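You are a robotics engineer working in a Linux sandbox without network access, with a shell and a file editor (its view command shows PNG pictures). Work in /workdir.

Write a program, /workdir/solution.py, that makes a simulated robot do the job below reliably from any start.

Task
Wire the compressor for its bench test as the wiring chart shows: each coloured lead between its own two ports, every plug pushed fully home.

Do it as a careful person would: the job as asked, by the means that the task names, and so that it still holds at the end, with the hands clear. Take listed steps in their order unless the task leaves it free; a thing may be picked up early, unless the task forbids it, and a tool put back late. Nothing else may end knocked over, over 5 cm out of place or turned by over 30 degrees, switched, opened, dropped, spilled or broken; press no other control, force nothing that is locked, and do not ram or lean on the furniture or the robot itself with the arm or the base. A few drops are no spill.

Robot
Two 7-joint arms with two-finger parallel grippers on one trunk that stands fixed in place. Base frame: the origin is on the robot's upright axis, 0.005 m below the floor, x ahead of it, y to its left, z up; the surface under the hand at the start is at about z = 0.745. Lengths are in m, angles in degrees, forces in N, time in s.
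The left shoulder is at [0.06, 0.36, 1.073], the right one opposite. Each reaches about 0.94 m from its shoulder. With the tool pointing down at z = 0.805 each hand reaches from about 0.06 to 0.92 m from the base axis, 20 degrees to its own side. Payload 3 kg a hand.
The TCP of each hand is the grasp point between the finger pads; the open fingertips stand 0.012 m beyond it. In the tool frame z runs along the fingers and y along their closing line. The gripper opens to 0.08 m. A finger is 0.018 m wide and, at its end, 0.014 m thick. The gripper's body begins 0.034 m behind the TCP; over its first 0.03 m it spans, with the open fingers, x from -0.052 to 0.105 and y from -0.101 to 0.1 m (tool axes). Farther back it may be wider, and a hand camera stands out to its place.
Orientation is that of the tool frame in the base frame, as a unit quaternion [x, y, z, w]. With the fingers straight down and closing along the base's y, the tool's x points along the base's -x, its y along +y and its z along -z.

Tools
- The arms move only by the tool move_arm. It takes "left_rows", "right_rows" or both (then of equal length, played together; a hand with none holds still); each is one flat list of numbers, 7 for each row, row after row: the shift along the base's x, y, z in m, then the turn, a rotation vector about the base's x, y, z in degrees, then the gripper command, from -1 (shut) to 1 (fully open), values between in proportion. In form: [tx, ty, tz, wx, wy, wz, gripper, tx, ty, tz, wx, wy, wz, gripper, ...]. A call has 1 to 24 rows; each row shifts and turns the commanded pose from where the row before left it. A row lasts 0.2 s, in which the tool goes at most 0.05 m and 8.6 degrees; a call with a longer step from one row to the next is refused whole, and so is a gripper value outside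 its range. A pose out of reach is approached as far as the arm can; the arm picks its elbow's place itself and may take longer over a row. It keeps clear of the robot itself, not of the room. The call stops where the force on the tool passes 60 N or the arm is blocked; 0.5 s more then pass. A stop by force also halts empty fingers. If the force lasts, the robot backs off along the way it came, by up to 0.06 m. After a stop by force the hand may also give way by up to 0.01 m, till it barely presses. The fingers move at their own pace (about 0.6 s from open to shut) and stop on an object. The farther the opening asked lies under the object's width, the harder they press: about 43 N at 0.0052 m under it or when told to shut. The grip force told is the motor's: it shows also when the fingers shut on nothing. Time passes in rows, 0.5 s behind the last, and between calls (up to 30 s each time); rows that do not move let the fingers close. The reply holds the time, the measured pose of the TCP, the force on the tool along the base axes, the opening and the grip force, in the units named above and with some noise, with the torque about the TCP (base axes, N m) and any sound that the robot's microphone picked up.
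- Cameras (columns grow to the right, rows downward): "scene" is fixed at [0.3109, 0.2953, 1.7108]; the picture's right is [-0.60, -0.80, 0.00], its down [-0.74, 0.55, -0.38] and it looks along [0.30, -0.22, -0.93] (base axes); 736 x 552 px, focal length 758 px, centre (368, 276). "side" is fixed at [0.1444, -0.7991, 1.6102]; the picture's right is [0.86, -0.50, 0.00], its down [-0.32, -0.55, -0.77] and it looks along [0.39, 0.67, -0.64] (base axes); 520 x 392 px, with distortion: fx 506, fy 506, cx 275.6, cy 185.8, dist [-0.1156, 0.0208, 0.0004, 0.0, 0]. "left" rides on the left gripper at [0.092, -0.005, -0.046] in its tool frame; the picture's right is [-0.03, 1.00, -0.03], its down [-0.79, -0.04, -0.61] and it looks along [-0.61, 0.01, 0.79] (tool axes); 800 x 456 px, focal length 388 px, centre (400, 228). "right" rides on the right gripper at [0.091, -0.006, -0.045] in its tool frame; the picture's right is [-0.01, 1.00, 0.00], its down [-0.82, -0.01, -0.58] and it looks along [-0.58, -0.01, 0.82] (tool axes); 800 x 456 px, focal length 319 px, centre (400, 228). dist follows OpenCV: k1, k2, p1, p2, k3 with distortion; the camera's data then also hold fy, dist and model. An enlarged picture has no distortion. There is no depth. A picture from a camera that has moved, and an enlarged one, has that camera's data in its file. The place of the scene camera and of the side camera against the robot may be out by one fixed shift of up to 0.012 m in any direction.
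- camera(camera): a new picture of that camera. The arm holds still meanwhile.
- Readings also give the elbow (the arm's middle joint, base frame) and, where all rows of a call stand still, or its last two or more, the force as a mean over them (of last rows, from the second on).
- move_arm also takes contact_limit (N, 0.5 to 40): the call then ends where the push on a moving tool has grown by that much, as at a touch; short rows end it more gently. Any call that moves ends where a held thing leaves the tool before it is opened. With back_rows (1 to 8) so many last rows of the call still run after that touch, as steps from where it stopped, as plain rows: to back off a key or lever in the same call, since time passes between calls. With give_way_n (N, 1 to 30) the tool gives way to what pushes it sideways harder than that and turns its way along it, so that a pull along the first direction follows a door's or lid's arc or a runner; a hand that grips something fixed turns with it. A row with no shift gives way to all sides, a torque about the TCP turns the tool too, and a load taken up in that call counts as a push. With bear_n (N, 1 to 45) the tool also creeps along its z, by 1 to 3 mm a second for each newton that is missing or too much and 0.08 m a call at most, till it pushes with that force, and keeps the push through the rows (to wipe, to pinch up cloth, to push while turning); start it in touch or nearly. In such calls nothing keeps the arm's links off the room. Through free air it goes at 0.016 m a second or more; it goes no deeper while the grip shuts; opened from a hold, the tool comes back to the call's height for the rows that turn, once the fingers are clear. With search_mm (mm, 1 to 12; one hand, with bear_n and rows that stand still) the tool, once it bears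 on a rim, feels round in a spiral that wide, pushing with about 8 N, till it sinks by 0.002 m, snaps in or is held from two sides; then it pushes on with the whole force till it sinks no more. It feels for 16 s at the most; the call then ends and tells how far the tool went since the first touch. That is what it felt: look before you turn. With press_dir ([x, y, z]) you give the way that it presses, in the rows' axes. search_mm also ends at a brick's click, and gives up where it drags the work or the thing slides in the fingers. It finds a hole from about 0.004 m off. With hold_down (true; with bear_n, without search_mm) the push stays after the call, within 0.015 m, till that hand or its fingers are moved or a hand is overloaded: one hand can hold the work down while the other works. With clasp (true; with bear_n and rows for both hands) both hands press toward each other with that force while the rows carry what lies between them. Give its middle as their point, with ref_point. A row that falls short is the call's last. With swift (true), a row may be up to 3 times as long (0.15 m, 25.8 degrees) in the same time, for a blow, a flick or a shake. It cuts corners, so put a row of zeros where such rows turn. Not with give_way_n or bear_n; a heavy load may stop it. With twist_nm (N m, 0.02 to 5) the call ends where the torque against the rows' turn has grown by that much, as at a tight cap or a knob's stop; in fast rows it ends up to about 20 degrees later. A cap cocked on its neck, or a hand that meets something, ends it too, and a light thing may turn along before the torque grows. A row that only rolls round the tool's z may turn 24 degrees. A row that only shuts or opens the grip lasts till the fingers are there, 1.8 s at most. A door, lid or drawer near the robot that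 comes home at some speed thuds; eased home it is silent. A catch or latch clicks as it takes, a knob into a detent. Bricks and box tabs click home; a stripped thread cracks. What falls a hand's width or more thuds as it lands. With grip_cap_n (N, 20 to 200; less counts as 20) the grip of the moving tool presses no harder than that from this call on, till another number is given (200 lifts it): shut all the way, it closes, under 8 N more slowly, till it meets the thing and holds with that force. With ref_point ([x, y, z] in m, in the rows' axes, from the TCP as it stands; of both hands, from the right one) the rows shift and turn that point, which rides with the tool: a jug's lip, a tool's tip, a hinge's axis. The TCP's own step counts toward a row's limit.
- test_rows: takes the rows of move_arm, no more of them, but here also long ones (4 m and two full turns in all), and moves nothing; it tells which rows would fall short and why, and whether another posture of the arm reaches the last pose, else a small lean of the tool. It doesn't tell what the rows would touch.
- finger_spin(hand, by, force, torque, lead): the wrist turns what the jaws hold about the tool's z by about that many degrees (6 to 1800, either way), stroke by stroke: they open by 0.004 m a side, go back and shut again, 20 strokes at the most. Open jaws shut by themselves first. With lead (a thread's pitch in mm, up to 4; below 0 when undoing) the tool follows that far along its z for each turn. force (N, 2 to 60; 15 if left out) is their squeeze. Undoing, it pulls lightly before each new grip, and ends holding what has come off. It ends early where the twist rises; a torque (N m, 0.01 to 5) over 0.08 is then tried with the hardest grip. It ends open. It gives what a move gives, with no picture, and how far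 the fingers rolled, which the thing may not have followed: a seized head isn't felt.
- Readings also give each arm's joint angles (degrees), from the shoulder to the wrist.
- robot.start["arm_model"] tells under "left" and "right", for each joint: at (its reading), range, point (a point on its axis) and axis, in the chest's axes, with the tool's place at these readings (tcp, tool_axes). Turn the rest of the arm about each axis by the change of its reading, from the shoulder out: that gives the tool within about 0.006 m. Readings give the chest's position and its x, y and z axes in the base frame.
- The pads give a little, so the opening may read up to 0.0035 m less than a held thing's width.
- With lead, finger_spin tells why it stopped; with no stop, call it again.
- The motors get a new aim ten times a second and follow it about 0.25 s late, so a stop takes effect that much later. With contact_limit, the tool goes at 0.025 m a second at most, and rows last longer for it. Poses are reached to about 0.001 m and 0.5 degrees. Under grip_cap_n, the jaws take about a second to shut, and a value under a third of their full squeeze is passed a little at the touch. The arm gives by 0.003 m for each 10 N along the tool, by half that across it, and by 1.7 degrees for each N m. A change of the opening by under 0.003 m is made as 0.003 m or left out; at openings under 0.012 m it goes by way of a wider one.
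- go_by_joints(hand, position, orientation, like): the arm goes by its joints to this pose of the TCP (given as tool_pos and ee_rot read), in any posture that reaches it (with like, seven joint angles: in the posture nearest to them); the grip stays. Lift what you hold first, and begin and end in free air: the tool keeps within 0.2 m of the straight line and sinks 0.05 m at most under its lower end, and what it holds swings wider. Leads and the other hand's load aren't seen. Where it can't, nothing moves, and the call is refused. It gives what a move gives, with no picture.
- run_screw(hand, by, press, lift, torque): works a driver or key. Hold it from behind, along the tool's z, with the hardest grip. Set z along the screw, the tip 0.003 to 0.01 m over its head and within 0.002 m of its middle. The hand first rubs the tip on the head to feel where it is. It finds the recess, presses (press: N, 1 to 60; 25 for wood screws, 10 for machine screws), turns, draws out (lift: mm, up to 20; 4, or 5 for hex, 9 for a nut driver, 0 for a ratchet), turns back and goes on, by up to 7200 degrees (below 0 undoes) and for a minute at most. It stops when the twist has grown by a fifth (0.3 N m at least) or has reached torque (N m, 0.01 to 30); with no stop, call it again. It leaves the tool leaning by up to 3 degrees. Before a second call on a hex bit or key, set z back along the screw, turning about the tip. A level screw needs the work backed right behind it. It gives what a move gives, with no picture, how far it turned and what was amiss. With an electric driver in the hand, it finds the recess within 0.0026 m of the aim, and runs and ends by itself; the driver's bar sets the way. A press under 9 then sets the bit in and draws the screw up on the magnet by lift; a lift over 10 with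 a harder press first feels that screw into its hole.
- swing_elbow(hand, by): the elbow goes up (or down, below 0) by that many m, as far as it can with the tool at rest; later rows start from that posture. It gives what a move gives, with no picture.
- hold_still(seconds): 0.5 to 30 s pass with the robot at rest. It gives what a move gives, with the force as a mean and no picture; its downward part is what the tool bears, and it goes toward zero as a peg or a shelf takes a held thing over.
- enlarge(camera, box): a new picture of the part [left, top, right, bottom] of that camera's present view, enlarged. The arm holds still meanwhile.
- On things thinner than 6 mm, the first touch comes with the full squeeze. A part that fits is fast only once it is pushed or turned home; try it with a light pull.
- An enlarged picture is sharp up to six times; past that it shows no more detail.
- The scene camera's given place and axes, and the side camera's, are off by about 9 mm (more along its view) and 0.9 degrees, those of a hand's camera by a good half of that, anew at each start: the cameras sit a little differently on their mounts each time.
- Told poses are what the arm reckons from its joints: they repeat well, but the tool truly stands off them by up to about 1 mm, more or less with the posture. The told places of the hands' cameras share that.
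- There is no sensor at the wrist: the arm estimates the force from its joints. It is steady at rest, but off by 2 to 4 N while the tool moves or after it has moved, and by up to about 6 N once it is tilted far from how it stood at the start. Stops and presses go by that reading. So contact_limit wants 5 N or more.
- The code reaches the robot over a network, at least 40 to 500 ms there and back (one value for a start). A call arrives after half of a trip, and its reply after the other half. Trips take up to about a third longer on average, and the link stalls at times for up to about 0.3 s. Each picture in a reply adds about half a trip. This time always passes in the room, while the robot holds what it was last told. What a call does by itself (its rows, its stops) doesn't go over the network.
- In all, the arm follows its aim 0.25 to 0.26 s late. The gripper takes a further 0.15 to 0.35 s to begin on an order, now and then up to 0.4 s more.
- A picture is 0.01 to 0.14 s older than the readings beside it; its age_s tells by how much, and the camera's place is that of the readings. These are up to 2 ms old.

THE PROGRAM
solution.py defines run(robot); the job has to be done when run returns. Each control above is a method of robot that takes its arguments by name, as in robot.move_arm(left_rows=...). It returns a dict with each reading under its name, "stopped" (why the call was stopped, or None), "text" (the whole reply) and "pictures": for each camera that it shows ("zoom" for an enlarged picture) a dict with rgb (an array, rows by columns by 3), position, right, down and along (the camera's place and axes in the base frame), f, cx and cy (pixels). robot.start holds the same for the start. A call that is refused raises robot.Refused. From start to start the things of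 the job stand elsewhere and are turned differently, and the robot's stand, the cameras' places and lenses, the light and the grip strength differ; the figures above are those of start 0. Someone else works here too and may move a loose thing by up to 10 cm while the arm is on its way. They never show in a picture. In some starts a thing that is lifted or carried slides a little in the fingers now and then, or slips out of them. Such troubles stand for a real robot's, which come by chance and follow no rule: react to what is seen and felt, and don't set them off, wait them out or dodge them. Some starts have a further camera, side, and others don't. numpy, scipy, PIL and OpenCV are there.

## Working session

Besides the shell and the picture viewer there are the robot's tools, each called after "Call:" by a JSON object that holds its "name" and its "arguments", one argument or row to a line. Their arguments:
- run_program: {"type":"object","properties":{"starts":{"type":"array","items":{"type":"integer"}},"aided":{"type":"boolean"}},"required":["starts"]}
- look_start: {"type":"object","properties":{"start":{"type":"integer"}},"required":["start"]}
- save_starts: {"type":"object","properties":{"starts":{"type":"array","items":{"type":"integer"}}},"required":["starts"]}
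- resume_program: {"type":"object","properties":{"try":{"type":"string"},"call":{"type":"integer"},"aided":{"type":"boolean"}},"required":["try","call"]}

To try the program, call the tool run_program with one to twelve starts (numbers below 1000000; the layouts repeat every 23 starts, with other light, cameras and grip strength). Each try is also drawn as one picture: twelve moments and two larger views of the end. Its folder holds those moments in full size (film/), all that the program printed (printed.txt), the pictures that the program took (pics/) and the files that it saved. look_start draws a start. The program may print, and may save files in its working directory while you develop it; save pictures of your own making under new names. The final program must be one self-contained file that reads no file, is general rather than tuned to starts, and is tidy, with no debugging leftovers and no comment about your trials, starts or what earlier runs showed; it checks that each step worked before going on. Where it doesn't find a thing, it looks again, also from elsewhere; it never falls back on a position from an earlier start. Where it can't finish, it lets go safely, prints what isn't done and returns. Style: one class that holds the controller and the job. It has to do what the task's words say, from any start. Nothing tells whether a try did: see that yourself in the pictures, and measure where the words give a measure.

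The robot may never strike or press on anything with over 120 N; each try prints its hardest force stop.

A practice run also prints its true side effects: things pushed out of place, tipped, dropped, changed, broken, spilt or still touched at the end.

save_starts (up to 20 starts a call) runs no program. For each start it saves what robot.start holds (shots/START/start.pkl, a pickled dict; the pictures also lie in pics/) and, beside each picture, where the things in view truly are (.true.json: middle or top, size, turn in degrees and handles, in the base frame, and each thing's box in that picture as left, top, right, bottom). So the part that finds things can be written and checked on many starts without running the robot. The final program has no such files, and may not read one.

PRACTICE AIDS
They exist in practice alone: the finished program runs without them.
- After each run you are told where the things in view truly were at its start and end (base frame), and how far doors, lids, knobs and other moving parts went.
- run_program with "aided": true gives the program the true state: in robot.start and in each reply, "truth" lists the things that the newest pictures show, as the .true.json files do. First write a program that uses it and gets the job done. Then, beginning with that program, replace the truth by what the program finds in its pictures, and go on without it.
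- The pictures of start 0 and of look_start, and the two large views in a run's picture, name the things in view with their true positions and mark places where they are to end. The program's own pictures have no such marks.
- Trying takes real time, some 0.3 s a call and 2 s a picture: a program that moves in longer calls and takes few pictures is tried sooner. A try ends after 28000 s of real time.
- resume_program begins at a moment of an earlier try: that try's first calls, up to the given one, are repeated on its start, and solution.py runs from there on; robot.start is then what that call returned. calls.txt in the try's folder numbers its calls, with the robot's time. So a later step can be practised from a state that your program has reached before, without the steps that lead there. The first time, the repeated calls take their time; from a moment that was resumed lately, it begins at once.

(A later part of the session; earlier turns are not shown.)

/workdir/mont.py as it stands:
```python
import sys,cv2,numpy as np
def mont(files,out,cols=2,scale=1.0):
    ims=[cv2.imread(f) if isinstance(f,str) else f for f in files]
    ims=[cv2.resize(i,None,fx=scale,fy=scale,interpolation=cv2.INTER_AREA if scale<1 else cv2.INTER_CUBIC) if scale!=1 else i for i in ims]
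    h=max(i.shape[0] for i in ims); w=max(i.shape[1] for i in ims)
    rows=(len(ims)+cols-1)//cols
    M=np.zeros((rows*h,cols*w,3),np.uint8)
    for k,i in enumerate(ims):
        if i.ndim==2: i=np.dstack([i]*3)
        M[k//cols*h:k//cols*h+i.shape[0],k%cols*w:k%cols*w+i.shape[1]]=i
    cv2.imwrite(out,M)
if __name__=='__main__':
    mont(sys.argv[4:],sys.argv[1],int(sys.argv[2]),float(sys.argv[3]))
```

```bash
cd /workdir && cat src/d_map.py src/e_hand.py
```

```text
def disc(diameter):
    return cv2.getStructuringElement(cv2.MORPH_ELLIPSE, (diameter, diameter))


def thick(mask, diameter):
    """The parts of a mask that a disc of so many cells fits into."""
    return cv2.morphologyEx(mask.astype(np.uint8), cv2.MORPH_OPEN, disc(diameter)) > 0


def grown(mask, diameter):
    return cv2.dilate(mask.astype(np.uint8), disc(diameter)) > 0


def cast(view, points):
    """Where raised points appear on a view's map."""
    sight = points - view.position
    return view.position[:2] + sight[..., :2] * (view.position[2] - MAP_HEIGHT) / np.maximum(-sight[..., 2:], 0.005)


def lookup(top, layer, places, order=0):
    """The values of a layer of a map at places on the table."""
    return ndimage.map_coordinates(layer, np.moveaxis((places - top.places[0, 0]) / CELL, -1, 0), order=order,
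                                   mode="nearest")


def table_map(view, low, high, ports):
    """The table between two corners as seen from above: each cell's place, tint against the bare table and label."""
    places = np.moveaxis(np.mgrid[low[0]:high[0]:CELL, low[1]:high[1]:CELL], 0, -1)
    x, y = places[..., 0], places[..., 1]
    pixels = project(view, np.dstack([places, np.full_like(x, MAP_HEIGHT)]))
    blur = max(0.6, 0.4 * CELL * view.f / view.position[2])
    tints = tint(np.log(sample(cv2.GaussianBlur(view.rgb, (0, 0), blur), pixels) + 6))
    beyond_ports = np.maximum(y, ports[-1, 1] - y)
    hidden = (np.isnan(tints[..., 0]) | (x > -0.001) & (beyond_ports < 0.04)).astype(np.uint8)
    for finger in view.fingers:
        cells = (cast(view, finger) - low) / CELL
        cv2.fillConvexPoly(hidden, cv2.convexHull(cells[:, ::-1].astype(np.int32)), 1)
    seen = hidden == 0
    tints[~seen] = 0
    middle = seen & (beyond_ports < 0.15)
    ground = np.median(tints[middle], axis=0) if middle.any() else 0
    for tolerance in (0.13, 0.08):
        bare = (~grown(~seen | (norm((tints - ground)[..., :2]) > tolerance), 3)).astype(np.float32)[..., None]
        sums = cv2.GaussianBlur(np.dstack([tints * bare, bare]), (0, 0), 12)
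        ground = (sums[..., :3] + 1e-3 * ground) / (sums[..., 3:] + 1e-3)
    tints = (tints - ground) * seen[..., None]
    known = np.array(list(TINTS.values()), np.float32)
    labels = np.argmax(tints @ known.T - norm(known) ** 2 / 2, axis=2).astype(np.uint8)
    # The blurred rim of a vivid cord passes through the tint of a dull one.
    for vivid, dull in (("red", "brown"), ("blue", "black"), ("blue", "metal")):
        labels[grown(labels == LABEL[vivid], 3) & (labels == LABEL[dull])] = LABEL[vivid]
    labels[~seen] = LABEL["unseen"]
    return Record(places=places, tints=tints, labels=labels, view=view)


def merge_maps(tops):
    """One map from several of the same area, each cell from the camera most nearly above it."""
    best = np.argmin([norm(top.places - top.view.position[:2]) + 9 * grown(top.labels == LABEL["unseen"], 5)
                      + 9 * (top.labels == LABEL["unseen"]) + 0.002 * i for i, top in enumerate(tops)], axis=0)
    return Record(places=tops[0].places, labels=np.choose(best, [top.labels for top in tops]),
                  tints=np.choose(best[..., None], [top.tints for top in tops]), views=[top.view for top in tops])


def free_area(top, ports):
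    """The low and high corner of the free table in front of the ports: up to its edge and to what stands beside it."""
    x, y = top.places[:, 0, 0], top.places[0, :, 1]
    strange = norm(top.tints) > 0.13
    bulky = thick(strange, 35) | grown(thick(top.labels == LABEL["copper"], 5), 25)
    edges = strange & ~grown(thick(top.labels < len(INKS), 3), 9)
    sides = bulky[x > -0.36].any(axis=0) | (edges.sum(axis=0) > 100)
    right = max(y[sides & (y < ports[-1, 1] - 0.06)], default=y[0])
    left = min(y[sides & (y > 0.06)], default=y[-1])
    front = max(x[(strange[:, (y > right) & (y < left)].mean(axis=1) > 0.6) & (x < -0.36)], default=x[0])
    return np.array([front, right]), np.array([x[-1], left])


def crop(top, low, high):
    """Forgets what a map shows outside two corners."""
    top.labels[np.any((top.places < low + 0.004) | (top.places > high - 0.004), axis=2)] = LABEL["unseen"]


def find_plugs(top, colour):
    """The plugs of a colour on a map, the clearest first: the place to grip each, its pin's heading and a score."""
    own, metal = ((top.labels == LABEL[name]).astype(np.float32) for name in (colour, "metal"))
    bulk, own, metal = (cv2.GaussianBlur(layer, (0, 0), blur) for layer, blur in ((own, 4), (own, 1), (metal, 1)))
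    along, across = (grid.ravel() for grid in np.mgrid[-45:14:2, -9:9.1:1.5])
    radius = np.interp(along, [-45, -39, -30, -28, 0, 0.1], [2, 2.5, 5, 6.6, 6.6, -1])
    shape = np.clip(radius - np.abs(across), -0.6, 1)
    pin = (along > 0) & (np.abs(across) < 2)
    along, across = along * 0.001 + GRIP_BACK, across * 0.001
    plugs = []
    for place in top.places[(bulk > 0.55) & (bulk == cv2.dilate(bulk, np.ones((15, 15))))]:
        heading = 0
        for shifts, turns in ((np.arange(-10, 11, 2.5), np.arange(0, 360, 10)), (np.arange(-3, 4), np.arange(-9, 10, 3)),
                              (np.arange(-3, 4) / 3, np.arange(-3, 4))):
            tries = np.array(list(itertools.product(place[0] + shifts * 0.001, place[1] + shifts * 0.001, heading + turns)))
            points = spread(tries[:, None, :2], tries[:, 2:], along, across)
            scores = lookup(top, own, points, 1) @ shape + lookup(top, metal, points[:, pin], 1).sum(axis=1)
            place, heading = tries[scores.argmax(), :2], tries[scores.argmax(), 2]
        plugs.append(Record(place=place, heading=heading, score=scores.max() / shape[shape > 0].sum()))
    plugs.sort(key=lambda plug: -plug.score)
    return [plug for i, plug in enumerate(plugs)
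            if plug.score > 0.5 and all(norm(plug.place - other.place) > 0.012 for other in plugs[:i])]


def trace_cord(top, colour, start, end):
    """The cord's way between two places, in steps of 2 mm; other cords may hide parts of it."""
    own = cv2.GaussianBlur((top.labels == LABEL[colour]).astype(np.float32), (0, 0), 1.2)
    cover = (top.labels < len(INKS)) | (top.labels == LABEL["unseen"])
    toll = (1 / (0.01 + own ** 2 + 0.07 * cover))[::2, ::2]
    places = top.places[::2, ::2].reshape(-1, 2)
    nodes = np.arange(toll.size).reshape(toll.shape)
    a = np.tile(nodes[:-1, 1:-1].ravel(), 4)
    b = np.concatenate([nodes[:-1, 2:], nodes[1:, :-2], nodes[1:, 1:-1], nodes[1:, 2:]], axis=None)
    graph = sparse.csr_matrix(((toll.flat[a] + toll.flat[b]) * norm(places[a] - places[b]), (a, b)), (toll.size,) * 2)
    first, last = (np.argmin(norm(places - place)) for place in (start, end))
    following = dijkstra(graph, directed=False, indices=last, return_predecessors=True)[1]
    way = [first]
    while way[-1] != last:
        way.append(following[way[-1]])
    way = ndimage.gaussian_filter1d(places[way], 2.5, axis=0, mode="nearest")
    run = np.append(0, np.cumsum(norm(np.diff(way, axis=0))))
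    return np.column_stack([np.interp(np.arange(0, run[-1] + 0.002, 0.002), run, part) for part in way.T])


def cord_end(top, colour, start):
    """The visible place of a cord that lies farthest from start; None if the cord doesn't show."""
    _, pieces, sizes, _ = cv2.connectedComponentsWithStats(thick(top.labels == LABEL[colour], 2).astype(np.uint8))
    places = top.places[(pieces > 0) & (sizes[pieces, cv2.CC_STAT_AREA] > 60)]
    return places[norm(places - start).argmax()] if len(places) else None


def cord_near(top, grasp):
    """The place and heading of the cord right at a grasp, in a list that is empty if the cord doesn't show there."""
    cells = top.places[(top.labels == LABEL[grasp.colour]) & (norm(top.places - grasp.place) < 0.014)]
    if len(cells) < 25:
        return []
    direction = np.linalg.eigh(np.cov(cells.T))[1][:, 1]
    return [(cells.mean(axis=0), heading_of(sign * direction)) for sign in (1, -1)]


def room_around(top):
    """Each cell's distance from the nearest lead."""
    return cv2.distanceTransform((~thick(top.labels < len(INKS), 2)).astype(np.uint8), cv2.DIST_L2, 5) * CELL


def clutter(top, grasp):
    """The square millimetres of other cords beside a grasp, of cords over it, and of other plugs under its fingers."""
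    reach = grasp.opening / 2 + 0.016
    along, across = np.mgrid[-0.025:0.04:CELL, -reach - 0.01:reach + 0.01:CELL]
    labels = lookup(top, top.labels, spread(grasp.place, grasp.heading, along, across))
    foreign = thick((labels < len(INKS)) & ((labels != LABEL[grasp.colour]) | (np.abs(across) > 0.009)), 2)
    fingers = (np.abs(along) < 0.013) & (np.abs(across) < reach)
    middle = np.abs(across) < 0.005
    return (np.sum(foreign & fingers & ~middle), np.sum(foreign & fingers & middle),
            np.sum(thick(foreign, 10) & fingers))


def finger_outlines(opening, margin=0.0):
    """The corners of each finger in the tool's frame."""
    profile = [(-margin, 0.0125 + margin), (0.014 + margin, 0.0125 + margin), (0.026 + margin, -0.022),
               (0.027 + margin, -0.034), (-margin, -0.034)]
    return np.array([[(x * (0.01 + margin), side * (opening / 2 + y), z) for x in (-1, 1) for y, z in profile]
                     for side in (-1, 1)])


def hand_outline(opening):
    """Points on the fingers, under the gripper's body and under the camera, in the tool's frame."""
    body = np.mgrid[-0.025:0.026:0.01, -0.102:0.103:0.006, -0.034:0:1]
    bracket = np.mgrid[-0.055:0.121:0.007, -0.025:0.026:0.01, -0.034:0:1]
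    return np.vstack([*finger_outlines(opening), body.reshape(3, -1).T, bracket.reshape(3, -1).T])


def placed(points, pose):
    """Points of the tool's frame when the tool has this pose."""
    return pose[:3] + points @ tool_axes(pose[3:]).T


def grasp_pose(grasp):
    """The pose in which the fingers shut: their tips as low as the grasp wants, but clear of the table."""
    axes = tool_axes((grasp.heading + grasp.turn, grasp.lean, grasp.roll))
    depths = -finger_outlines(grasp.opening) @ axes[2]
    height = max(depths.max() + 0.0005, grasp.tip_height - 0.0125 * axes[2, 2])
    sideways = (height - PLUG_RADIUS) * np.tan(np.radians(grasp.roll))
    place = spread(grasp.place, grasp.heading + grasp.turn, 0, -sideways)
    return np.array([*place, height, grasp.heading + grasp.turn, grasp.lean, grasp.roll])


def plug_grasp(hand, end):
    """The grasp for plugging in: leaning toward the pin, with the camera on the pin's side."""
    return Record(hand=hand, colour=end.colour, place=end.place, heading=end.heading, on_plug=True, turn=0,
                  lean=PLUG_LEAN, roll=0, opening=0.026, tip_height=0)
```

```bash
cd /workdir && cat src/m_control.py
```

```text
class Hindered(Exception):
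    """A step did not work out."""


class Wiring:
    """The controller and the job.

    A pose is x, y, z and the three angles of tool_axes. Until the ports are found, poses and views are in the base
    frame; from then on in the bench frame: x into the boxes' faces, y to the left from the first port, z up from
    the table.
    """

    def __init__(self, robot):
        self.robot = robot
        self.reading = robot.start
        self.origin, self.yaw = np.zeros(3), 0.0
        self.heading = {hand: 180.0 * side for hand, side in HANDS.items()}
        self.opening = dict.fromkeys(HANDS, FULL_OPENING)
        self.mounts = dict.fromkeys(HANDS, np.zeros(7))
        self.ports = self.colours = self.area = None
        self.home = set()
        self.failures = []
        self.shifts = dict.fromkeys(INKS, 0)
        self.last_colour = None

    # Controller

    def frame(self):
        return Rotation.from_euler("z", self.yaw, degrees=True).as_matrix()

    def pose(self, hand):
        """The measured pose, its heading counted on from the last one asked for."""
        flipped = Rotation.from_quat(self.reading[hand + "_ee_rot"]) * Rotation.from_euler("x", np.pi)
        heading, roll, lean = flipped.as_euler("ZXY", degrees=True)
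        place = (self.reading[hand + "_tool_pos"] - self.origin) @ self.frame()
        return np.array([*place, nearest_turn(heading - self.yaw, self.heading[hand]), -lean, roll])

    def rows(self, hand, poses):
        """The rows that lead through these poses."""
        frame, grip = self.frame(), 2 * self.opening[hand] / FULL_OPENING - 1
        return [[*frame @ (b[:3] - a[:3]),
                 *frame @ Rotation.from_matrix(tool_axes(b[3:]) @ tool_axes(a[3:]).T).as_rotvec(degrees=True), grip]
                for a, b in zip(poses, poses[1:])]

    def move(self, goals, step=0.045, rest=0, **limits):
        """Moves hands straight to their goals and rests for some rows; returns whether a given limit ended it."""
        starts = {hand: self.pose(hand) for hand in goals}
        ways = np.array([goals[hand] - starts[hand] for hand in goals])
        count = int(max(norm(ways[:, :3]).max() / step, norm(ways[:, 3:]).max() / 7)) + 1
        poses = {hand: np.array([*np.linspace(starts[hand], goal, count + 1), *[goal] * rest])
                 for hand, goal in goals.items()}
        for first in range(0, count + rest, 24):
            part = {hand: poses[hand][first:first + 25] for hand in goals}
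            rows = {hand + "_rows": np.ravel(self.rows(hand, part[hand])).tolist() for hand in goals}
            self.reading = self.robot.move_arm(**rows, **limits)
            self.heading.update({hand: part[hand][-1, 3] for hand in goals})
            if self.reading["stopped"]:
                if limits:
                    return True
                raise Hindered(self.reading["stopped"])
        return False

    def reach(self, hand, goal, tolerance=0.0005):
        """Corrects a hand that is about at its goal till it is there."""
        for _ in range(3):
            miss = self.pose(hand) - goal
            if norm(miss[:3]) < tolerance and norm(miss[3:]) < 0.7:
                return
            if norm(miss[:3]) > 0.02 or norm(miss[3:]) > 15:
                break
            self.move({hand: goal})
        miss = self.pose(hand) - goal
        if norm(miss[:3]) > 0.003 or norm(miss[3:]) > 3:
            raise Hindered(f"the {hand} hand fell short")

    def grip(self, hand, opening):
        """Drives the fingers to an opening; returns the width at which they stand."""
        self.opening[hand] = opening
        self.move({hand: self.pose(hand)}, rest=1)
        return self.reading[hand + "_gripper_width"]

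    def force(self, hand):
        return self.reading[hand + "_ft_force"] @ self.frame()

    def shoulder(self, hand):
        point = np.add(self.robot.start["chest position"], self.robot.start["arm_model"][hand]["point"][0])
        return (point - self.origin) @ self.frame()

    def stretch(self, hand, pose):
        """How far from the shoulder the wrist has to be for a pose."""
        pointing = tool_axes(pose[3:])[:, 2]
        span = pose[:3] - 0.207 * pointing - self.shoulder(hand)
        return np.hypot(span @ pointing, norm(np.cross(span, pointing)) - 0.088)

    def headings(self, hand, place, margin):
        """The least and the greatest heading that the wrist's last joint allows above a place."""
        middle = heading_of(place[:2] - self.shoulder(hand)[:2]) + 135 * HANDS[hand]
        return middle - 164 + margin, middle + 164 - margin

    def look(self, hand, box=None):
        """A view from a hand's camera, enlarged if a box is given."""
        if box is None:
            picture = self.robot.camera(camera=hand)["pictures"][hand]
        else:
            picture = self.robot.enlarge(camera=hand, box=box)["pictures"]["zoom"]
        rgb = np.asarray(picture["rgb"], np.float32)
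        view = Record(hand=hand, rgb=rgb, grey=cv2.cvtColor(rgb, cv2.COLOR_RGB2GRAY), f=picture["f"],
                      centre=np.array([picture["cx"], picture["cy"]]) - 0.5,
                      position=(picture["position"] - self.origin) @ self.frame(),
                      axes=self.frame().T @ np.column_stack([picture["right"], picture["down"], picture["along"]]),
                      fingers=placed(finger_outlines(self.reading[hand + "_gripper_width"], 0.003), self.pose(hand)))
        return remount(view, self.mounts[hand])

    def mirrored(self, hand, pose):
        """A pose of the left hand as it is, or its mirror image about the middle of the ports for the right hand."""
        x, y, z, heading, lean, roll = pose
        return np.array(pose if hand == "left" else (x, self.ports[-1, 1] - y, z, -heading, lean, -roll), float)

    def alone(self, hand, pose):
        """Goals that take this hand to a pose and the other one out of its way."""
        other = "left" if hand == "right" else "right"
        return {hand: np.array(pose), other: self.mirrored(other, PARKING)}

    # Getting to know the bench

    def find_ports(self):
        """Finds the row of ports roughly and makes the bench frame from it."""
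        for x, left_y, right_y in PORT_SEARCH:
            self.move({"left": np.array([x, left_y, TABLE_GUESS + 0.205, 180, -5, 0]),
                       "right": np.array([x, right_y, TABLE_GUESS + 0.205, -180, -5, 0])}, rest=2)
            views = [self.look(hand) for hand in HANDS]
            sights = [sight for view in views for sight in sight_ports(view)]
            heights = TABLE_GUESS + PORT_HEIGHT + np.linspace(-0.03, 0.03, 31)
            rows = [row for row in (port_row(sights, height) for height in heights) if row is not None]
            if rows:
                break
        else:
            raise Hindered("the ports were not found")
        self.settle_frame(adjust(views, rows[len(rows) // 2])[1])

    def settle_frame(self, ports):
        """Moves the frame to the ports, which are given in the present frame."""
        ports = self.origin + ports @ self.frame().T
        self.yaw = heading_of(ports[0] - ports[-1]) - 90
        self.origin = np.array([*ports[0, :2], ports[:, 2].mean() - PORT_HEIGHT])
        self.ports = (ports - self.origin) @ self.frame()

    def calibrate(self):
        """Looks at the ports from many sides, to learn their exact places and how the cameras sit on the hands."""
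        views = []
        for shift in (0, 0.03, -0.03):
            for hand in HANDS:
                for pose in CALIBRATION_POSES:
                    self.move(self.alone(hand, self.mirrored(hand, np.add(pose, [0, shift, 0, 0, 0, 0]))), rest=2)
                    views.append(self.look(hand))
            mounts, ports, sightings = adjust(views, self.ports)
            if sightings.min() >= 3:
                self.mounts = mounts
                return self.settle_frame(ports)
        raise Hindered("the ports could not be measured")

    def read_chart(self):
        """The colour that each port is to get."""
        for shift, hand in itertools.product((0, -0.08, 0.08), HANDS):
            self.move(self.alone(hand, self.mirrored(hand, (-0.12, -0.13 + shift, 0.36, 180, -25, 0))))
            colours = chart_colours(self.look(hand))
            if colours:
                return colours
        raise Hindered("the wiring chart could not be read")

    def feel_table(self):
        """Touches the bare table with each hand and moves the frame's origin to its height."""
        top = self.survey()
        room = room_around(top)
        heights = []
        for hand in HANDS:
            pose = self.mirrored(hand, (-0.3, -0.1, 0.03, 90, PLUG_LEAN, 0))
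            cost = norm(top.places - pose[:2]) + 20 * np.maximum(0.05 - room, 0) + ~self.open_ground(top.places)
            pose[:2] = top.places.reshape(-1, 2)[cost.argmin()]
            self.opening[hand] = 0.02
            self.move(self.alone(hand, raised(pose, TRAVEL_HEIGHT)))
            self.move({hand: pose})
            if not self.move({hand: raised(pose, 0)}, step=0.002, contact_limit=7):
                raise Hindered("the table is not where the ports suggest")
            heights.append(placed(finger_outlines(self.opening[hand]), self.pose(hand))[..., 2].min())
            self.move({hand: raised(pose, TRAVEL_HEIGHT)})
        self.origin = self.origin + np.mean(heights) * UP
        self.ports = self.ports - np.mean(heights) * UP

    def survey(self):
        """A map of the table in front of the ports, from above with both hands' cameras."""
        self.opening = dict.fromkeys(HANDS, FULL_OPENING)
        self.move({hand: self.mirrored(hand, SURVEY_POSE) for hand in HANDS}, rest=2)
        low, high = np.array([-0.47, self.ports[-1, 1] - 0.2]), np.array([0.05, 0.26])
        tops = []
        for hand in HANDS:
            whole = self.look(hand)
            for strip in ((-0.22, 0.03), (-0.46, -0.2)):
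                corners = np.array([self.mirrored(hand, (x, y, 0, 0, 0, 0))[:3] for x in strip for y in (-0.31, 0.26)])
                pixels = np.clip(project(whole, corners), 0, whole.grey.shape[::-1]).astype(int)
                view = self.look(hand, pixels.min(axis=0).tolist() + pixels.max(axis=0).tolist())
                tops.append(table_map(view, low, high, self.ports))
        top = merge_maps(tops)
        self.area = free_area(top, self.ports)
        crop(top, *self.area)
        return top
```

```bash
cd /workdir && cat src/n_plan.py src/o_act.py; cat devwrap.py devrun.py mk.sh build.sh lg.sh
```

```text
    # Deciding what to do next

    def find_lead(self, top, colour):
        """A lead's two ends, for its left and its right port, and the way of its cord; None if it doesn't show."""
        plugs = find_plugs(top, colour)
        ends = []
        for side, port in zip((1, -1), np.flatnonzero(np.equal(self.colours, colour))):
            view = min(top.views, key=lambda view: abs(view.position[1] - self.ports[port, 1]))
            seat = cast(view, self.ports[port] - GRIP_BACK * level(0))
            loose = [plug for plug in plugs if abs(nearest_turn(plug.heading)) > 15
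                     or np.any(np.abs(plug.place - seat) > (0.015, 0.006))]
            ends.append(Record(colour=colour, port=port, side=side, seated=len(loose) < len(plugs), place=seat,
                               heading=None))
            plugs = loose
        loose = [end for end in ends if not end.seated]
        plugs = plugs[:len(loose)]
        while len(plugs) < len(loose):
            known = [thing.place for thing in plugs + [end for end in ends if end.seated]] or [ends[0].place]
            hidden = cord_end(top, colour, known[0])
            if hidden is None:
                return None
            plugs.append(Record(place=hidden, heading=None))
        for end, plug in zip(loose, sorted(plugs, key=lambda plug: -plug.place[1])):
            end.place = plug.place
            end.heading = None if plug.heading is None else nearest_turn(plug.heading, 90 * end.side)
        if loose:
            way = trace_cord(top, colour, ends[0].place, ends[1].place)
            ends[0].way, ends[1].way = way, way[::-1]
        ends[0].other, ends[1].other = ends[1], ends[0]
        return ends

    def open_ground(self, places):
        """Whether a hand can work at these places with any heading."""
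        low, high = self.area
        return np.all((places > low + (0.05, 0.135)) & (places < (-0.125, high[1] - 0.135)), axis=-1)

    def fits(self, grasp, taken):
        """Whether the arm reaches a grasp, and the hand stays clear of the bench and the plugs in the taken ports."""
        pose = grasp_pose(grasp)
        least, greatest = self.headings(grasp.hand, pose, 8)
        if not least < pose[3] < greatest or self.stretch(grasp.hand, pose) > WRIST_REACH:
            return False
        x, y, z = placed(hand_outline(grasp.opening), pose).T
        beyond_ports = np.maximum(y, self.ports[-1, 1] - y)
        above_ports = z - self.ports[:, 2].max()
        beside_plugs = np.abs(y[:, None] - self.ports[taken, 1]).min(axis=1, initial=1)
        return self.mirrored(grasp.hand, pose)[1] > -0.45 and not np.any(
            (y < self.area[0][1] + 0.005) | (y > self.area[1][1] - 0.012)
            | (x > 0.085) & (beyond_ports < 0.09)
            | (x > -0.003) & (beyond_ports < 0.035) & (above_ports < 0.025)
            | (x > -0.05) & (beside_plugs < 0.012) & (above_ports < 0.012))

    def port_pose(self, port, pose=None):
        """The pose in which a plug, picked up from the table in the usual way, is home in a port."""
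        above = grasp_pose(plug_grasp(None, Record(colour=None, place=np.zeros(2), heading=0)))[2] - PLUG_RADIUS
        return np.array([*self.ports[port] + (-GRIP_BACK, 0, above), 0, PLUG_LEAN, 0])

    def hands_for(self, port):
        """The hands that can serve a port, the nearer first."""
        pose = self.port_pose(port)
        near, far = sorted(HANDS, key=lambda hand: self.stretch(hand, pose))
        return [near, far] if self.stretch(far, pose) < WRIST_REACH - 0.015 else [near]

    def bad_luck(self, grasp):
        """How often a grasp about there has failed."""
        return sum(failed.colour == grasp.colour and norm(failed.place - grasp.place) < 0.015 for failed in self.failures)

    def plugging_grasp(self, top, end, taken):
        """A grasp from which a loose plug can go straight into its port; None if it doesn't lie fit for one."""
        if end.heading is not None:
            for hand in self.hands_for(end.port):
                grasp = plug_grasp(hand, end)
                if self.fits(grasp, taken) and sum(clutter(top, grasp)) < 12 and self.bad_luck(grasp) < 2:
                    return grasp
        return None

    def shifting_grasp(self, top, end, taken):
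        """The best grasp, on a plug or on the cord, by which to draw an end out into the open, and its cost."""
        options = []
        length = 0.002 * len(end.way)
        for plug, behind in ((end, 0), (end.other, length)):
            if plug.heading is not None:
                options += [Record(place=plug.place, heading=plug.heading, behind=behind, on_plug=True, lean=lean,
                                   roll=roll, opening=0.024, tip_height=0.004)
                            for lean, roll in ((0, 0), (12, 0), (-8, 0), (0, 5), (0, -5), (0, 9), (0, -9))]
        for i in range(18 if end.heading is not None else 8, len(end.way) - (50 if end.other.seated else 18), 4):
            options.append(Record(place=end.way[i], heading=heading_of(end.way[i - 4] - end.way[i + 4]),
                                  behind=0.002 * i, on_plug=False, lean=0, roll=0, opening=0.014, tip_height=0))
        best = None, np.inf
        for option in options:
            option.colour = end.colour
            beside, over, plugs = clutter(top, option)
            cost = (option.behind + 0.4 * self.bad_luck(option) + plugs / 30 + over / 60
                    + (beside / 600 if option.on_plug else 0.1 + beside / 60))
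            if option.on_plug and beside + over < 12:
                option.tip_height = 0.002
            for hand, turn in itertools.product(HANDS, (0, 180, -180)):
                grasp = Record(**vars(option), hand=hand, turn=turn)
                total = cost + 0.01 * abs(turn) / 180 + 0.1 * max(0, -self.mirrored(hand, grasp_pose(grasp))[1] - 0.2)
                if total < best[1] and self.fits(grasp, taken):
                    best = grasp, total
        return best

    def resting_pose(self, top, end, grasp):
        """Where to put a shifting grasp down, so that the end comes to lie in the open before its port."""
        spots = top.places[::8, ::8].reshape(-1, 2)
        pose = grasp_pose(Record(**{**vars(grasp), "roll": 0}))
        spots = spots[self.open_ground(spots)]
        poses = [np.array([*spot, *pose[2:]]) for spot in spots]
        spots = spots[[self.stretch(grasp.hand, each) < WRIST_REACH - 0.04 and self.mirrored(grasp.hand, each)[1] > -0.42
                       for each in poses]]
        room = room_around(top)
        pull = norm(end.place - spots) + 1e-6
        plugs = spots + (end.place - spots) * np.minimum(grasp.behind / pull, 1)[:, None]
        wish = np.array([-0.25, self.ports[end.port, 1] + 0.06 * end.side])
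        rest = 0.002 * len(end.way) - grasp.behind
        cost = (norm(plugs - wish) + 0.2 * norm(spots - grasp.place) + 4 * np.maximum(plugs[:, 0] + 0.15, 0)
                + 10 * np.maximum(0.045 - lookup(top, room, spots), 0)
                + 4 * np.maximum(0.05 - lookup(top, room, plugs), 0) + 5 * np.maximum(grasp.behind + 0.05 - pull, 0))
        if end.other.seated:
            cost += 50 * np.maximum(norm(spots - end.other.place + (0.04, 0)) - (rest - 0.08), 0)
        elif rest > 0.01:
            cost += 0.7 * np.maximum(norm(spots - end.other.place) - rest, 0)
        pose[:2] = spots[cost.argmin()]
        if grasp.behind == 0:
            heading = nearest_turn(heading_of(pose[:2] - end.other.place), 90 * end.side)
            heading = min((np.clip(heading, *self.headings(hand, pose, 30)) for hand in self.hands_for(end.port)),
                          key=lambda possible: abs(possible - heading))
        else:
            toward = heading_of(end.place - pose[:2]) + (180 if grasp.on_plug else 0)
            heading = nearest_turn(toward, grasp.heading)
        pose[3] = np.clip(heading + grasp.turn, *self.headings(grasp.hand, pose, 12))
        return pose

    def next_step(self, top, leads):
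        """The grasp to make next and what to do with it; None if nothing can be done."""
        taken = [end.port for ends in leads for end in ends if end.seated]
        unwired = [ends for ends in leads if not all(end.seated for end in ends)]
        unwired.sort(key=lambda ends: (not any(end.seated for end in ends), ends[0].colour != self.last_colour,
                                       -ends[0].way[:, 0].mean()))
        for patience, ends in itertools.product((0.9, 3), unwired):
            loose = [end for end in ends if not end.seated]
            loose.sort(key=lambda end: norm(end.other.place - self.ports[end.port, :2]))
            grasps = [self.plugging_grasp(top, end, taken) for end in loose]
            if not (any(grasps) and self.shifts[ends[0].colour] >= 5):
                shifts = [(*self.shifting_grasp(top, end, taken), end) for end, grasp in zip(loose, grasps) if not grasp]
                grasp, cost, end = min(shifts, key=lambda shift: shift[1], default=(None, np.inf, None))
                if cost < patience:
                    return grasp, self.shift, self.resting_pose(top, end, grasp)
            for end, grasp in zip(loose, grasps):
                if grasp:
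                    return grasp, self.plug_in, end.port
        return None

    # Handling the leads

    def close_up(self, hand, place):
        top = table_map(self.look(hand), place - 0.09, place + 0.09, self.ports)
        crop(top, *self.area)
        return top

    def pick(self, grasp):
        """Looks at a grasp from close by, corrects it, makes it and lifts."""
        hand = grasp.hand
        self.move(self.alone(hand, raised(grasp_pose(grasp), TRAVEL_HEIGHT)))
        self.move({hand: raised(grasp_pose(grasp), HOVER)}, rest=1)
        top = self.close_up(hand, grasp.place)
        if grasp.on_plug:
            found = [(plug.place, plug.heading) for plug in find_plugs(top, grasp.colour)]
        else:
            found = cord_near(top, grasp)
        found = [(place, nearest_turn(heading, grasp.heading)) for place, heading in found
                 if norm(place - grasp.place) < 0.012 and abs(nearest_turn(heading - grasp.heading)) < 20]
        if not found:
            raise Hindered(f"the {grasp.colour} lead is no longer where it was")
        grasp.place, grasp.heading = found[0]
        pose = grasp_pose(grasp)
        self.opening[hand] = grasp.opening
        self.move({hand: raised(pose, pose[2] + 0.035)}, rest=2)
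        self.reach(hand, raised(pose, pose[2] + 0.035), 0.001)
        self.move({hand: pose}, step=0.004, contact_limit=8)
        if self.pose(hand)[2] > pose[2] + 0.003:
            raise Hindered(f"something is in the way of the fingers at the {grasp.colour} lead")
        self.grip(hand, 0)
        self.check_hold(grasp)
        self.look(hand)
        self.carry(grasp, raised(pose, CARRY_HEIGHT))

    def check_hold(self, grasp):
        least, greatest = (0.009, 0.0155) if grasp.on_plug else (0.0008, 0.006)
        if not least < self.reading[grasp.hand + "_gripper_width"] < greatest:
            raise Hindered(f"the {grasp.colour} lead is not in the fingers")

    def carry(self, grasp, goal):
        """Moves what is held, never pulling hard on its cord."""
        caught = self.move({grasp.hand: goal}, contact_limit=12)
        self.check_hold(grasp)
        if caught:
            raise Hindered(f"the {grasp.colour} lead is caught")

    def let_go(self, hand):
        """Opens the fingers a little and lifts the hand straight up."""
        self.grip(hand, max(self.opening[hand], 0.022))
        self.move({hand: raised(self.pose(hand), max(TRAVEL_HEIGHT, self.pose(hand)[2]))}, step=0.02)

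    def shift(self, grasp, pose):
        self.shifts[grasp.colour] += 1
        self.carry(grasp, raised(pose, 0.05))
        self.move({grasp.hand: raised(pose, pose[2] + 0.001)}, step=0.004, contact_limit=8)
        self.let_go(grasp.hand)

    def plug_in(self, grasp, port):
        hand, home = grasp.hand, self.port_pose(port)
        before = home - [PIN_LENGTH + 0.008, 0, 0, 0, 0, 0]
        self.carry(grasp, raised(before, CARRY_HEIGHT))
        self.carry(grasp, before)
        self.reach(hand, before)
        self.look(hand)
        self.move({hand: home}, step=0.002, contact_limit=8)
        if home[0] - self.pose(hand)[0] > 0.009:
            self.move({hand: self.pose(hand)}, rest=3, bear_n=12, search_mm=6, press_dir=self.frame()[:, 0].tolist())
        for _ in range(12):
            if "snap" in str(self.reading.get("heard")) or self.force(hand)[0] < -45:
                break
            self.move({hand: self.pose(hand) + [0.002, 0, 0, 0, 0, 0]}, rest=1)
        snapped = "snap" in str(self.reading.get("heard"))
        self.robot.note('pushed', snapped, ((self.pose(hand) - home)[:3] * 1000).round(1), self.force(hand))
        self.move({hand: self.pose(hand) + [0.00015 * self.force(hand)[0], 0, 0, 0, 0, 0]})
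        if not snapped:
            self.move({hand: before}, step=0.004)
            raise Hindered(f"the {grasp.colour} plug did not go home")
        self.home.add(port)
        self.let_go(hand)

    def recover(self, hand):
        """Lays down what the hand may hold, away from the boxes, and lifts the hand clear."""
        pose = self.pose(hand)
        if self.opening[hand] == 0 and self.reading[hand + "_gripper_width"] > 0.0008 and pose[2] > 0.025:
            self.move({hand: raised(pose, CARRY_HEIGHT)}, contact_limit=10)
            self.move({hand: np.array([min(pose[0], -0.16), pose[1], 0.05, *pose[3:]])}, contact_limit=10)
            self.move({hand: raised(self.pose(hand), 0.018)}, step=0.004, contact_limit=8)
        self.let_go(hand)

    def wire(self):
        self.find_ports()
        self.colours = self.read_chart()
        self.calibrate()
        self.feel_table()
        for _ in range(45):
            top = self.survey()
            leads = [ends for ends in (self.find_lead(top, colour) for colour in INKS) if ends]
            step = self.next_step(top, leads)
            if step is None:
                break
            grasp, action, aim = step
            self.last_colour = grasp.colour
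            try:
                self.pick(grasp)
                action(grasp, aim)
            except Hindered as trouble:
                print(trouble)
                self.robot.note('TROUBLE', trouble)
                self.failures.append(grasp)
                self.recover(grasp.hand)


import pickle, time
np.set_printoptions(precision=4, suppress=True, linewidth=200)
class Logged:
    def __init__(s, robot):
        s.r = robot; s.start = robot.start; s.Refused = robot.Refused; s.n = 0; s.f = open('calls.log', 'w')
    def note(s, *a):
        print('##', *a, file=s.f); s.f.flush()
    def __getattr__(s, name):
        fn = getattr(s.r, name)
        def call(**k):
            r = fn(**k); s.n += 1
            opts = {a: b for a, b in k.items() if not a.endswith('_rows')}
            txt = ''
            for h in ('left', 'right'):
                if h + '_rows' in k and h + '_tool_pos' in r:
                    txt += ' %s n%d p%s F%s w%.4f q%s el%.2f' % (h[0], len(k[h + '_rows']) // 7, r[h + '_tool_pos'], r[h + '_ft_force'], r[h + '_gripper_width'], [int(q) for q in r[h + '_joint angles']], r[h + '_elbow'][1])
            extra = {a: b for a, b in r.items() if not a.startswith(('left_', 'right_', 'chest')) and 'joints allow' not in a and b and a not in ('text', 'truth', 'pictures', 'clock')}
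            if name == 'test_rows': extra = r['text'][:200]
            print(s.n, r.get('clock'), name, opts or '', txt, extra or '', file=s.f); s.f.flush()
            return r
        return call
PAL = np.array([(130,70,30),(0,0,0),(40,80,255),(255,0,0),(255,230,0),(0,170,0),(255,255,255),(255,140,80),(185,185,170),(165,165,150),(110,110,130)],'u1')
class Dev(Wiring):
    count = 0
    def next_step(s, top, leads):
        t = time.time(); step = Wiring.next_step(s, top, leads); s.count += 1
        im = np.ascontiguousarray(PAL[top.labels][::-1, ::-1]); hi = top.places[-1, -1]
        px = lambda p: tuple(((hi - p[:2])[::-1] * 1000).round().astype(int).tolist())
        for ends in leads:
            for e in ends:
                if e.seated: cv2.circle(im, px(e.place + (.03, 0)), 5, (0, 255, 0) if e.port in s.home else (255, 0, 0), -1)
                elif e.heading is None: cv2.circle(im, px(e.place), 12, (255, 0, 255), 1)
                else: cv2.line(im, px(spread(e.place, e.heading, .02, 0)), px(spread(e.place, e.heading, .036, 0)), (255, 0, 255), 2)
        txt = '%d none' % s.count
        if step:
            g, act, aim = step
            txt = '%d %s %s %s %s' % (s.count, act.__name__, g.colour, g.hand, 'plug' if g.on_plug else 'cord')
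            r = g.opening / 2 + .014
            cv2.polylines(im, [np.array([px(q) for q in spread(g.place, g.heading, np.array([-.01, .01, .01, -.01]), np.array([r, r, -r, -r]))])], True, (0, 255, 255), 2)
            cv2.arrowedLine(im, px(g.place), px(aim if np.ndim(aim) else s.ports[aim]), (0, 255, 255), 1, tipLength=.05)
            s.robot.note('STEP', txt, 'at', g.place.round(3), 'hd %.0f turn %d lean %d roll %d behind %.2f' % (g.heading, g.turn, g.lean, g.roll, getattr(g, 'behind', 0)), '->', np.round(aim, 3), 'cpu %.1f' % (time.time() - t))
        cv2.putText(im, txt, (60, im.shape[0] - 12), 0, 1, (0, 0, 0), 2)
        cv2.imwrite('map%02d.png' % s.count, im[..., ::-1])
        state = {k: v for k, v in vars(s).items() if k not in ('robot', 'reading')}
        import gzip
        pickle.dump((state, top.labels, top.places[0, 0], [v.position for v in top.views], s.robot.n), gzip.open('state%02d.pkl' % s.count, 'wb'))
        return step
    def pick(s, g):
        p, h = g.place.copy(), g.heading
        try: return Wiring.pick(s, g)
        finally: s.robot.note('refit', ((g.place - p) * 1000).round(1), round(g.heading - h, 1))
def run(robot):
    w = Dev(Logged(robot))
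    try: w.wire()
    finally: w.robot.note('END home', len(w.home), 'steps', w.count, 'port z', None if w.ports is None else w.ports[:, 2].mean().round(4))
#!/bin/sh
cd /workdir; ./build.sh; cat sol.py devwrap.py devrun.py > solution.py; python3 -c "import solution"
#!/bin/sh
cd /workdir; cat src/[a-z]_*.py > sol.py
#!/bin/sh
# lg.sh RUN STEP : calls of one step
awk -v s="$2" '/## STEP/{on=($3==s)} on' runs/$1/calls.log | grep -v -e enlarge -e camera | sed "s/move_arm//; s/'contact_limit': /L/; s/the readings are from after the stop//; s/the commanded pose.*//; s/, /,/g; s/  */ /g" | cut -c1-${3:-230}
```

```bash
cd /workdir && ls runs/ runs/009_start2 | head -100; grep '##' runs/009_start2/calls.log | cut -c1-220; python3 mont.py v/a.png 2 1 runs/009_start2/pics/162_left.png runs/009_start2/pics/170_left.png runs/009_start2/pics/194_right.png runs/009_start2/pics/201_right.png
```

```text
runs/:
003_start0
004_start0
005_start0
006_start14
007_start1
007_start13
007_start15
007_start2
007_start20
007_start21
007_start22
007_start3
007_start4
007_start5
007_start6
007_start9
008_start1
008_start10
008_start13
008_start2
008_start20
008_start21
008_start22
008_start4
008_start6
008_start7
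008_start8
008_start9
009_start2
009_start7

runs/009_start2:
calls.log
calls.txt
film
film.png
map01.png
map02.png
map03.png
map04.png
map05.png
map06.png
map07.png
map08.png
map09.png
map10.png
map11.png
map12.png
map13.png
map14.png
map15.png
map16.png
pics
printed.txt
solution.py
state01.pkl
state02.pkl
state03.pkl
state04.pkl
state05.pkl
state06.pkl
state07.pkl
state08.pkl
state09.pkl
state10.pkl
state11.pkl
state12.pkl
state13.pkl
state14.pkl
state15.pkl
state16.pkl
## STEP 1 shift brown right plug at [-0.08  -0.257] hd -102 turn 0 lean 0 roll 9 behind 0.00 -> [ -0.31   -0.176   0.016 -20.248   0.      0.   ] cpu 0.2
## refit [4.7 0.2] 0.0
## TROUBLE something is in the way of the fingers at the brown lead
## STEP 2 shift brown right plug at [-0.08  -0.257] hd -102 turn 0 lean 0 roll 9 behind 0.00 -> [ -0.31   -0.176   0.016 -20.248   0.      0.   ] cpu 0.2
## refit [5.  0.3] 0.0
## TROUBLE something is in the way of the fingers at the brown lead
## STEP 3 shift black left plug at [-0.101  0.04 ] hd 90 turn 0 lean 0 roll -5 behind 0.00 -> [ -0.31   -0.136   0.014 122.151   0.      0.   ] cpu 0.3
## refit [ 4.  -2.8] 0.0
## STEP 4 shift black right plug at [-0.1   -0.504] hd -112 turn 0 lean 0 roll 5 behind 0.00 -> [ -0.286  -0.536   0.014 -85.343   0.      0.   ] cpu 0.2
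## refit [-0.2  0.7] 0.0
## STEP 5 plug_in black left plug at [-0.317 -0.127] hd 151 turn 0 lean 20 roll 0 behind 0.00 -> 4 cpu 0.0
## refit [5.5 0.8] 1.0
## pushed True [-1.  0. -0.] [-13.3083   4.3021  -0.8   ]
## STEP 6 plug_in black right plug at [-0.307 -0.563] hd -84 turn 0 lean 20 roll 0 behind 0.00 -> 9 cpu 0.0
## refit [0.3 2. ] 1.0
## pushed True [2.7 0.8 1.6] [-27.3128  -0.3364  -6.    ]
## STEP 7 shift black right cord at [-0.123 -0.476] hd -30 turn 0 lean 0 roll 0 behind 0.02 -> [ -0.334  -0.368   0.013 -26.662   0.      0.   ] cpu 0.2
## refit [0.  0.1] 7.5
## TROUBLE the black lead is caught
## STEP 8 shift black right cord at [-0.175 -0.428] hd -63 turn 0 lean 0 roll 0 behind 0.07 -> [ -0.246  -0.344   0.013 -48.755   0.      0.   ] cpu 0.2
## refit [1.2 0.3] 1.3
## TROUBLE the black lead is caught
## STEP 9 shift black right cord at [-0.066 -0.487] hd -9 turn -180 lean 0 roll 0 behind 0.06 -> [  -0.382   -0.4      0.013 -194.425    0.       0.   ] cpu 0.2
## refit [-0.2 -2. ] -0.9
## TROUBLE the black lead is not in the fingers
## STEP 10 shift black right cord at [-0.082 -0.484] hd -9 turn -180 lean 0 roll 0 behind 0.07 -> [  -0.39    -0.352    0.013 -200.886    0.       0.   ] cpu 0.2
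## refit [-0.2 -2.2] -2.5
## TROUBLE the black lead is not in the fingers
## STEP 11 shift black right cord at [-0.097 -0.481] hd -12 turn -180 lean 0 roll 0 behind 0.10 -> [  -0.326   -0.424    0.013 -192.659    0.       0.   ] cpu 0.2
## refit [-0.5 -1. ] -7.3
## TROUBLE the black lead is not in the fingers
## STEP 12 shift black right cord at [-0.122 -0.246] hd -149 turn 0 lean 0 roll 0 behind 0.41 -> [ -0.134  -0.28    0.013 -58.613   0.      0.   ] cpu 0.2
## refit [ 0.5 -0.9] 3.5
## TROUBLE the black lead is caught
## STEP 13 shift black right cord at [-0.123 -0.261] hd -152 turn 0 lean 0 roll 0 behind 0.27 -> [ -0.134  -0.28    0.013 -87.663   0.      0.   ] cpu 0.2
## refit [-2.   3.1] 9.8
## TROUBLE something is in the way of the fingers at the black lead
## STEP 14 shift black right cord at [-0.126 -0.262] hd -151 turn 0 lean 0 roll 0 behind 0.27 -> [ -0.134  -0.28    0.013 -87.094   0.      0.   ] cpu 0.2
## refit [-1.7  2.3] 8.7
## TROUBLE something is in the way of the fingers at the black lead
## STEP 15 shift black right cord at [-0.109 -0.253] hd -148 turn 0 lean 0 roll 0 behind 0.29 -> [ -0.134  -0.28    0.013 -87.955   0.      0.   ] cpu 0.2
## refit [-3.5  5.5] 4.3
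## TROUBLE the black lead is not in the fingers
## STEP 16 shift brown right plug at [-0.08  -0.257] hd -102 turn 0 lean 0 roll 9 behind 0.00 -> [ -0.31   -0.176   0.016 -20.248   0.      0.   ] cpu 0.3
## refit [ 4.7 -0.2] 0.0
## TROUBLE the brown lead is caught
## END home 2 steps 16 port z 0.0275
```

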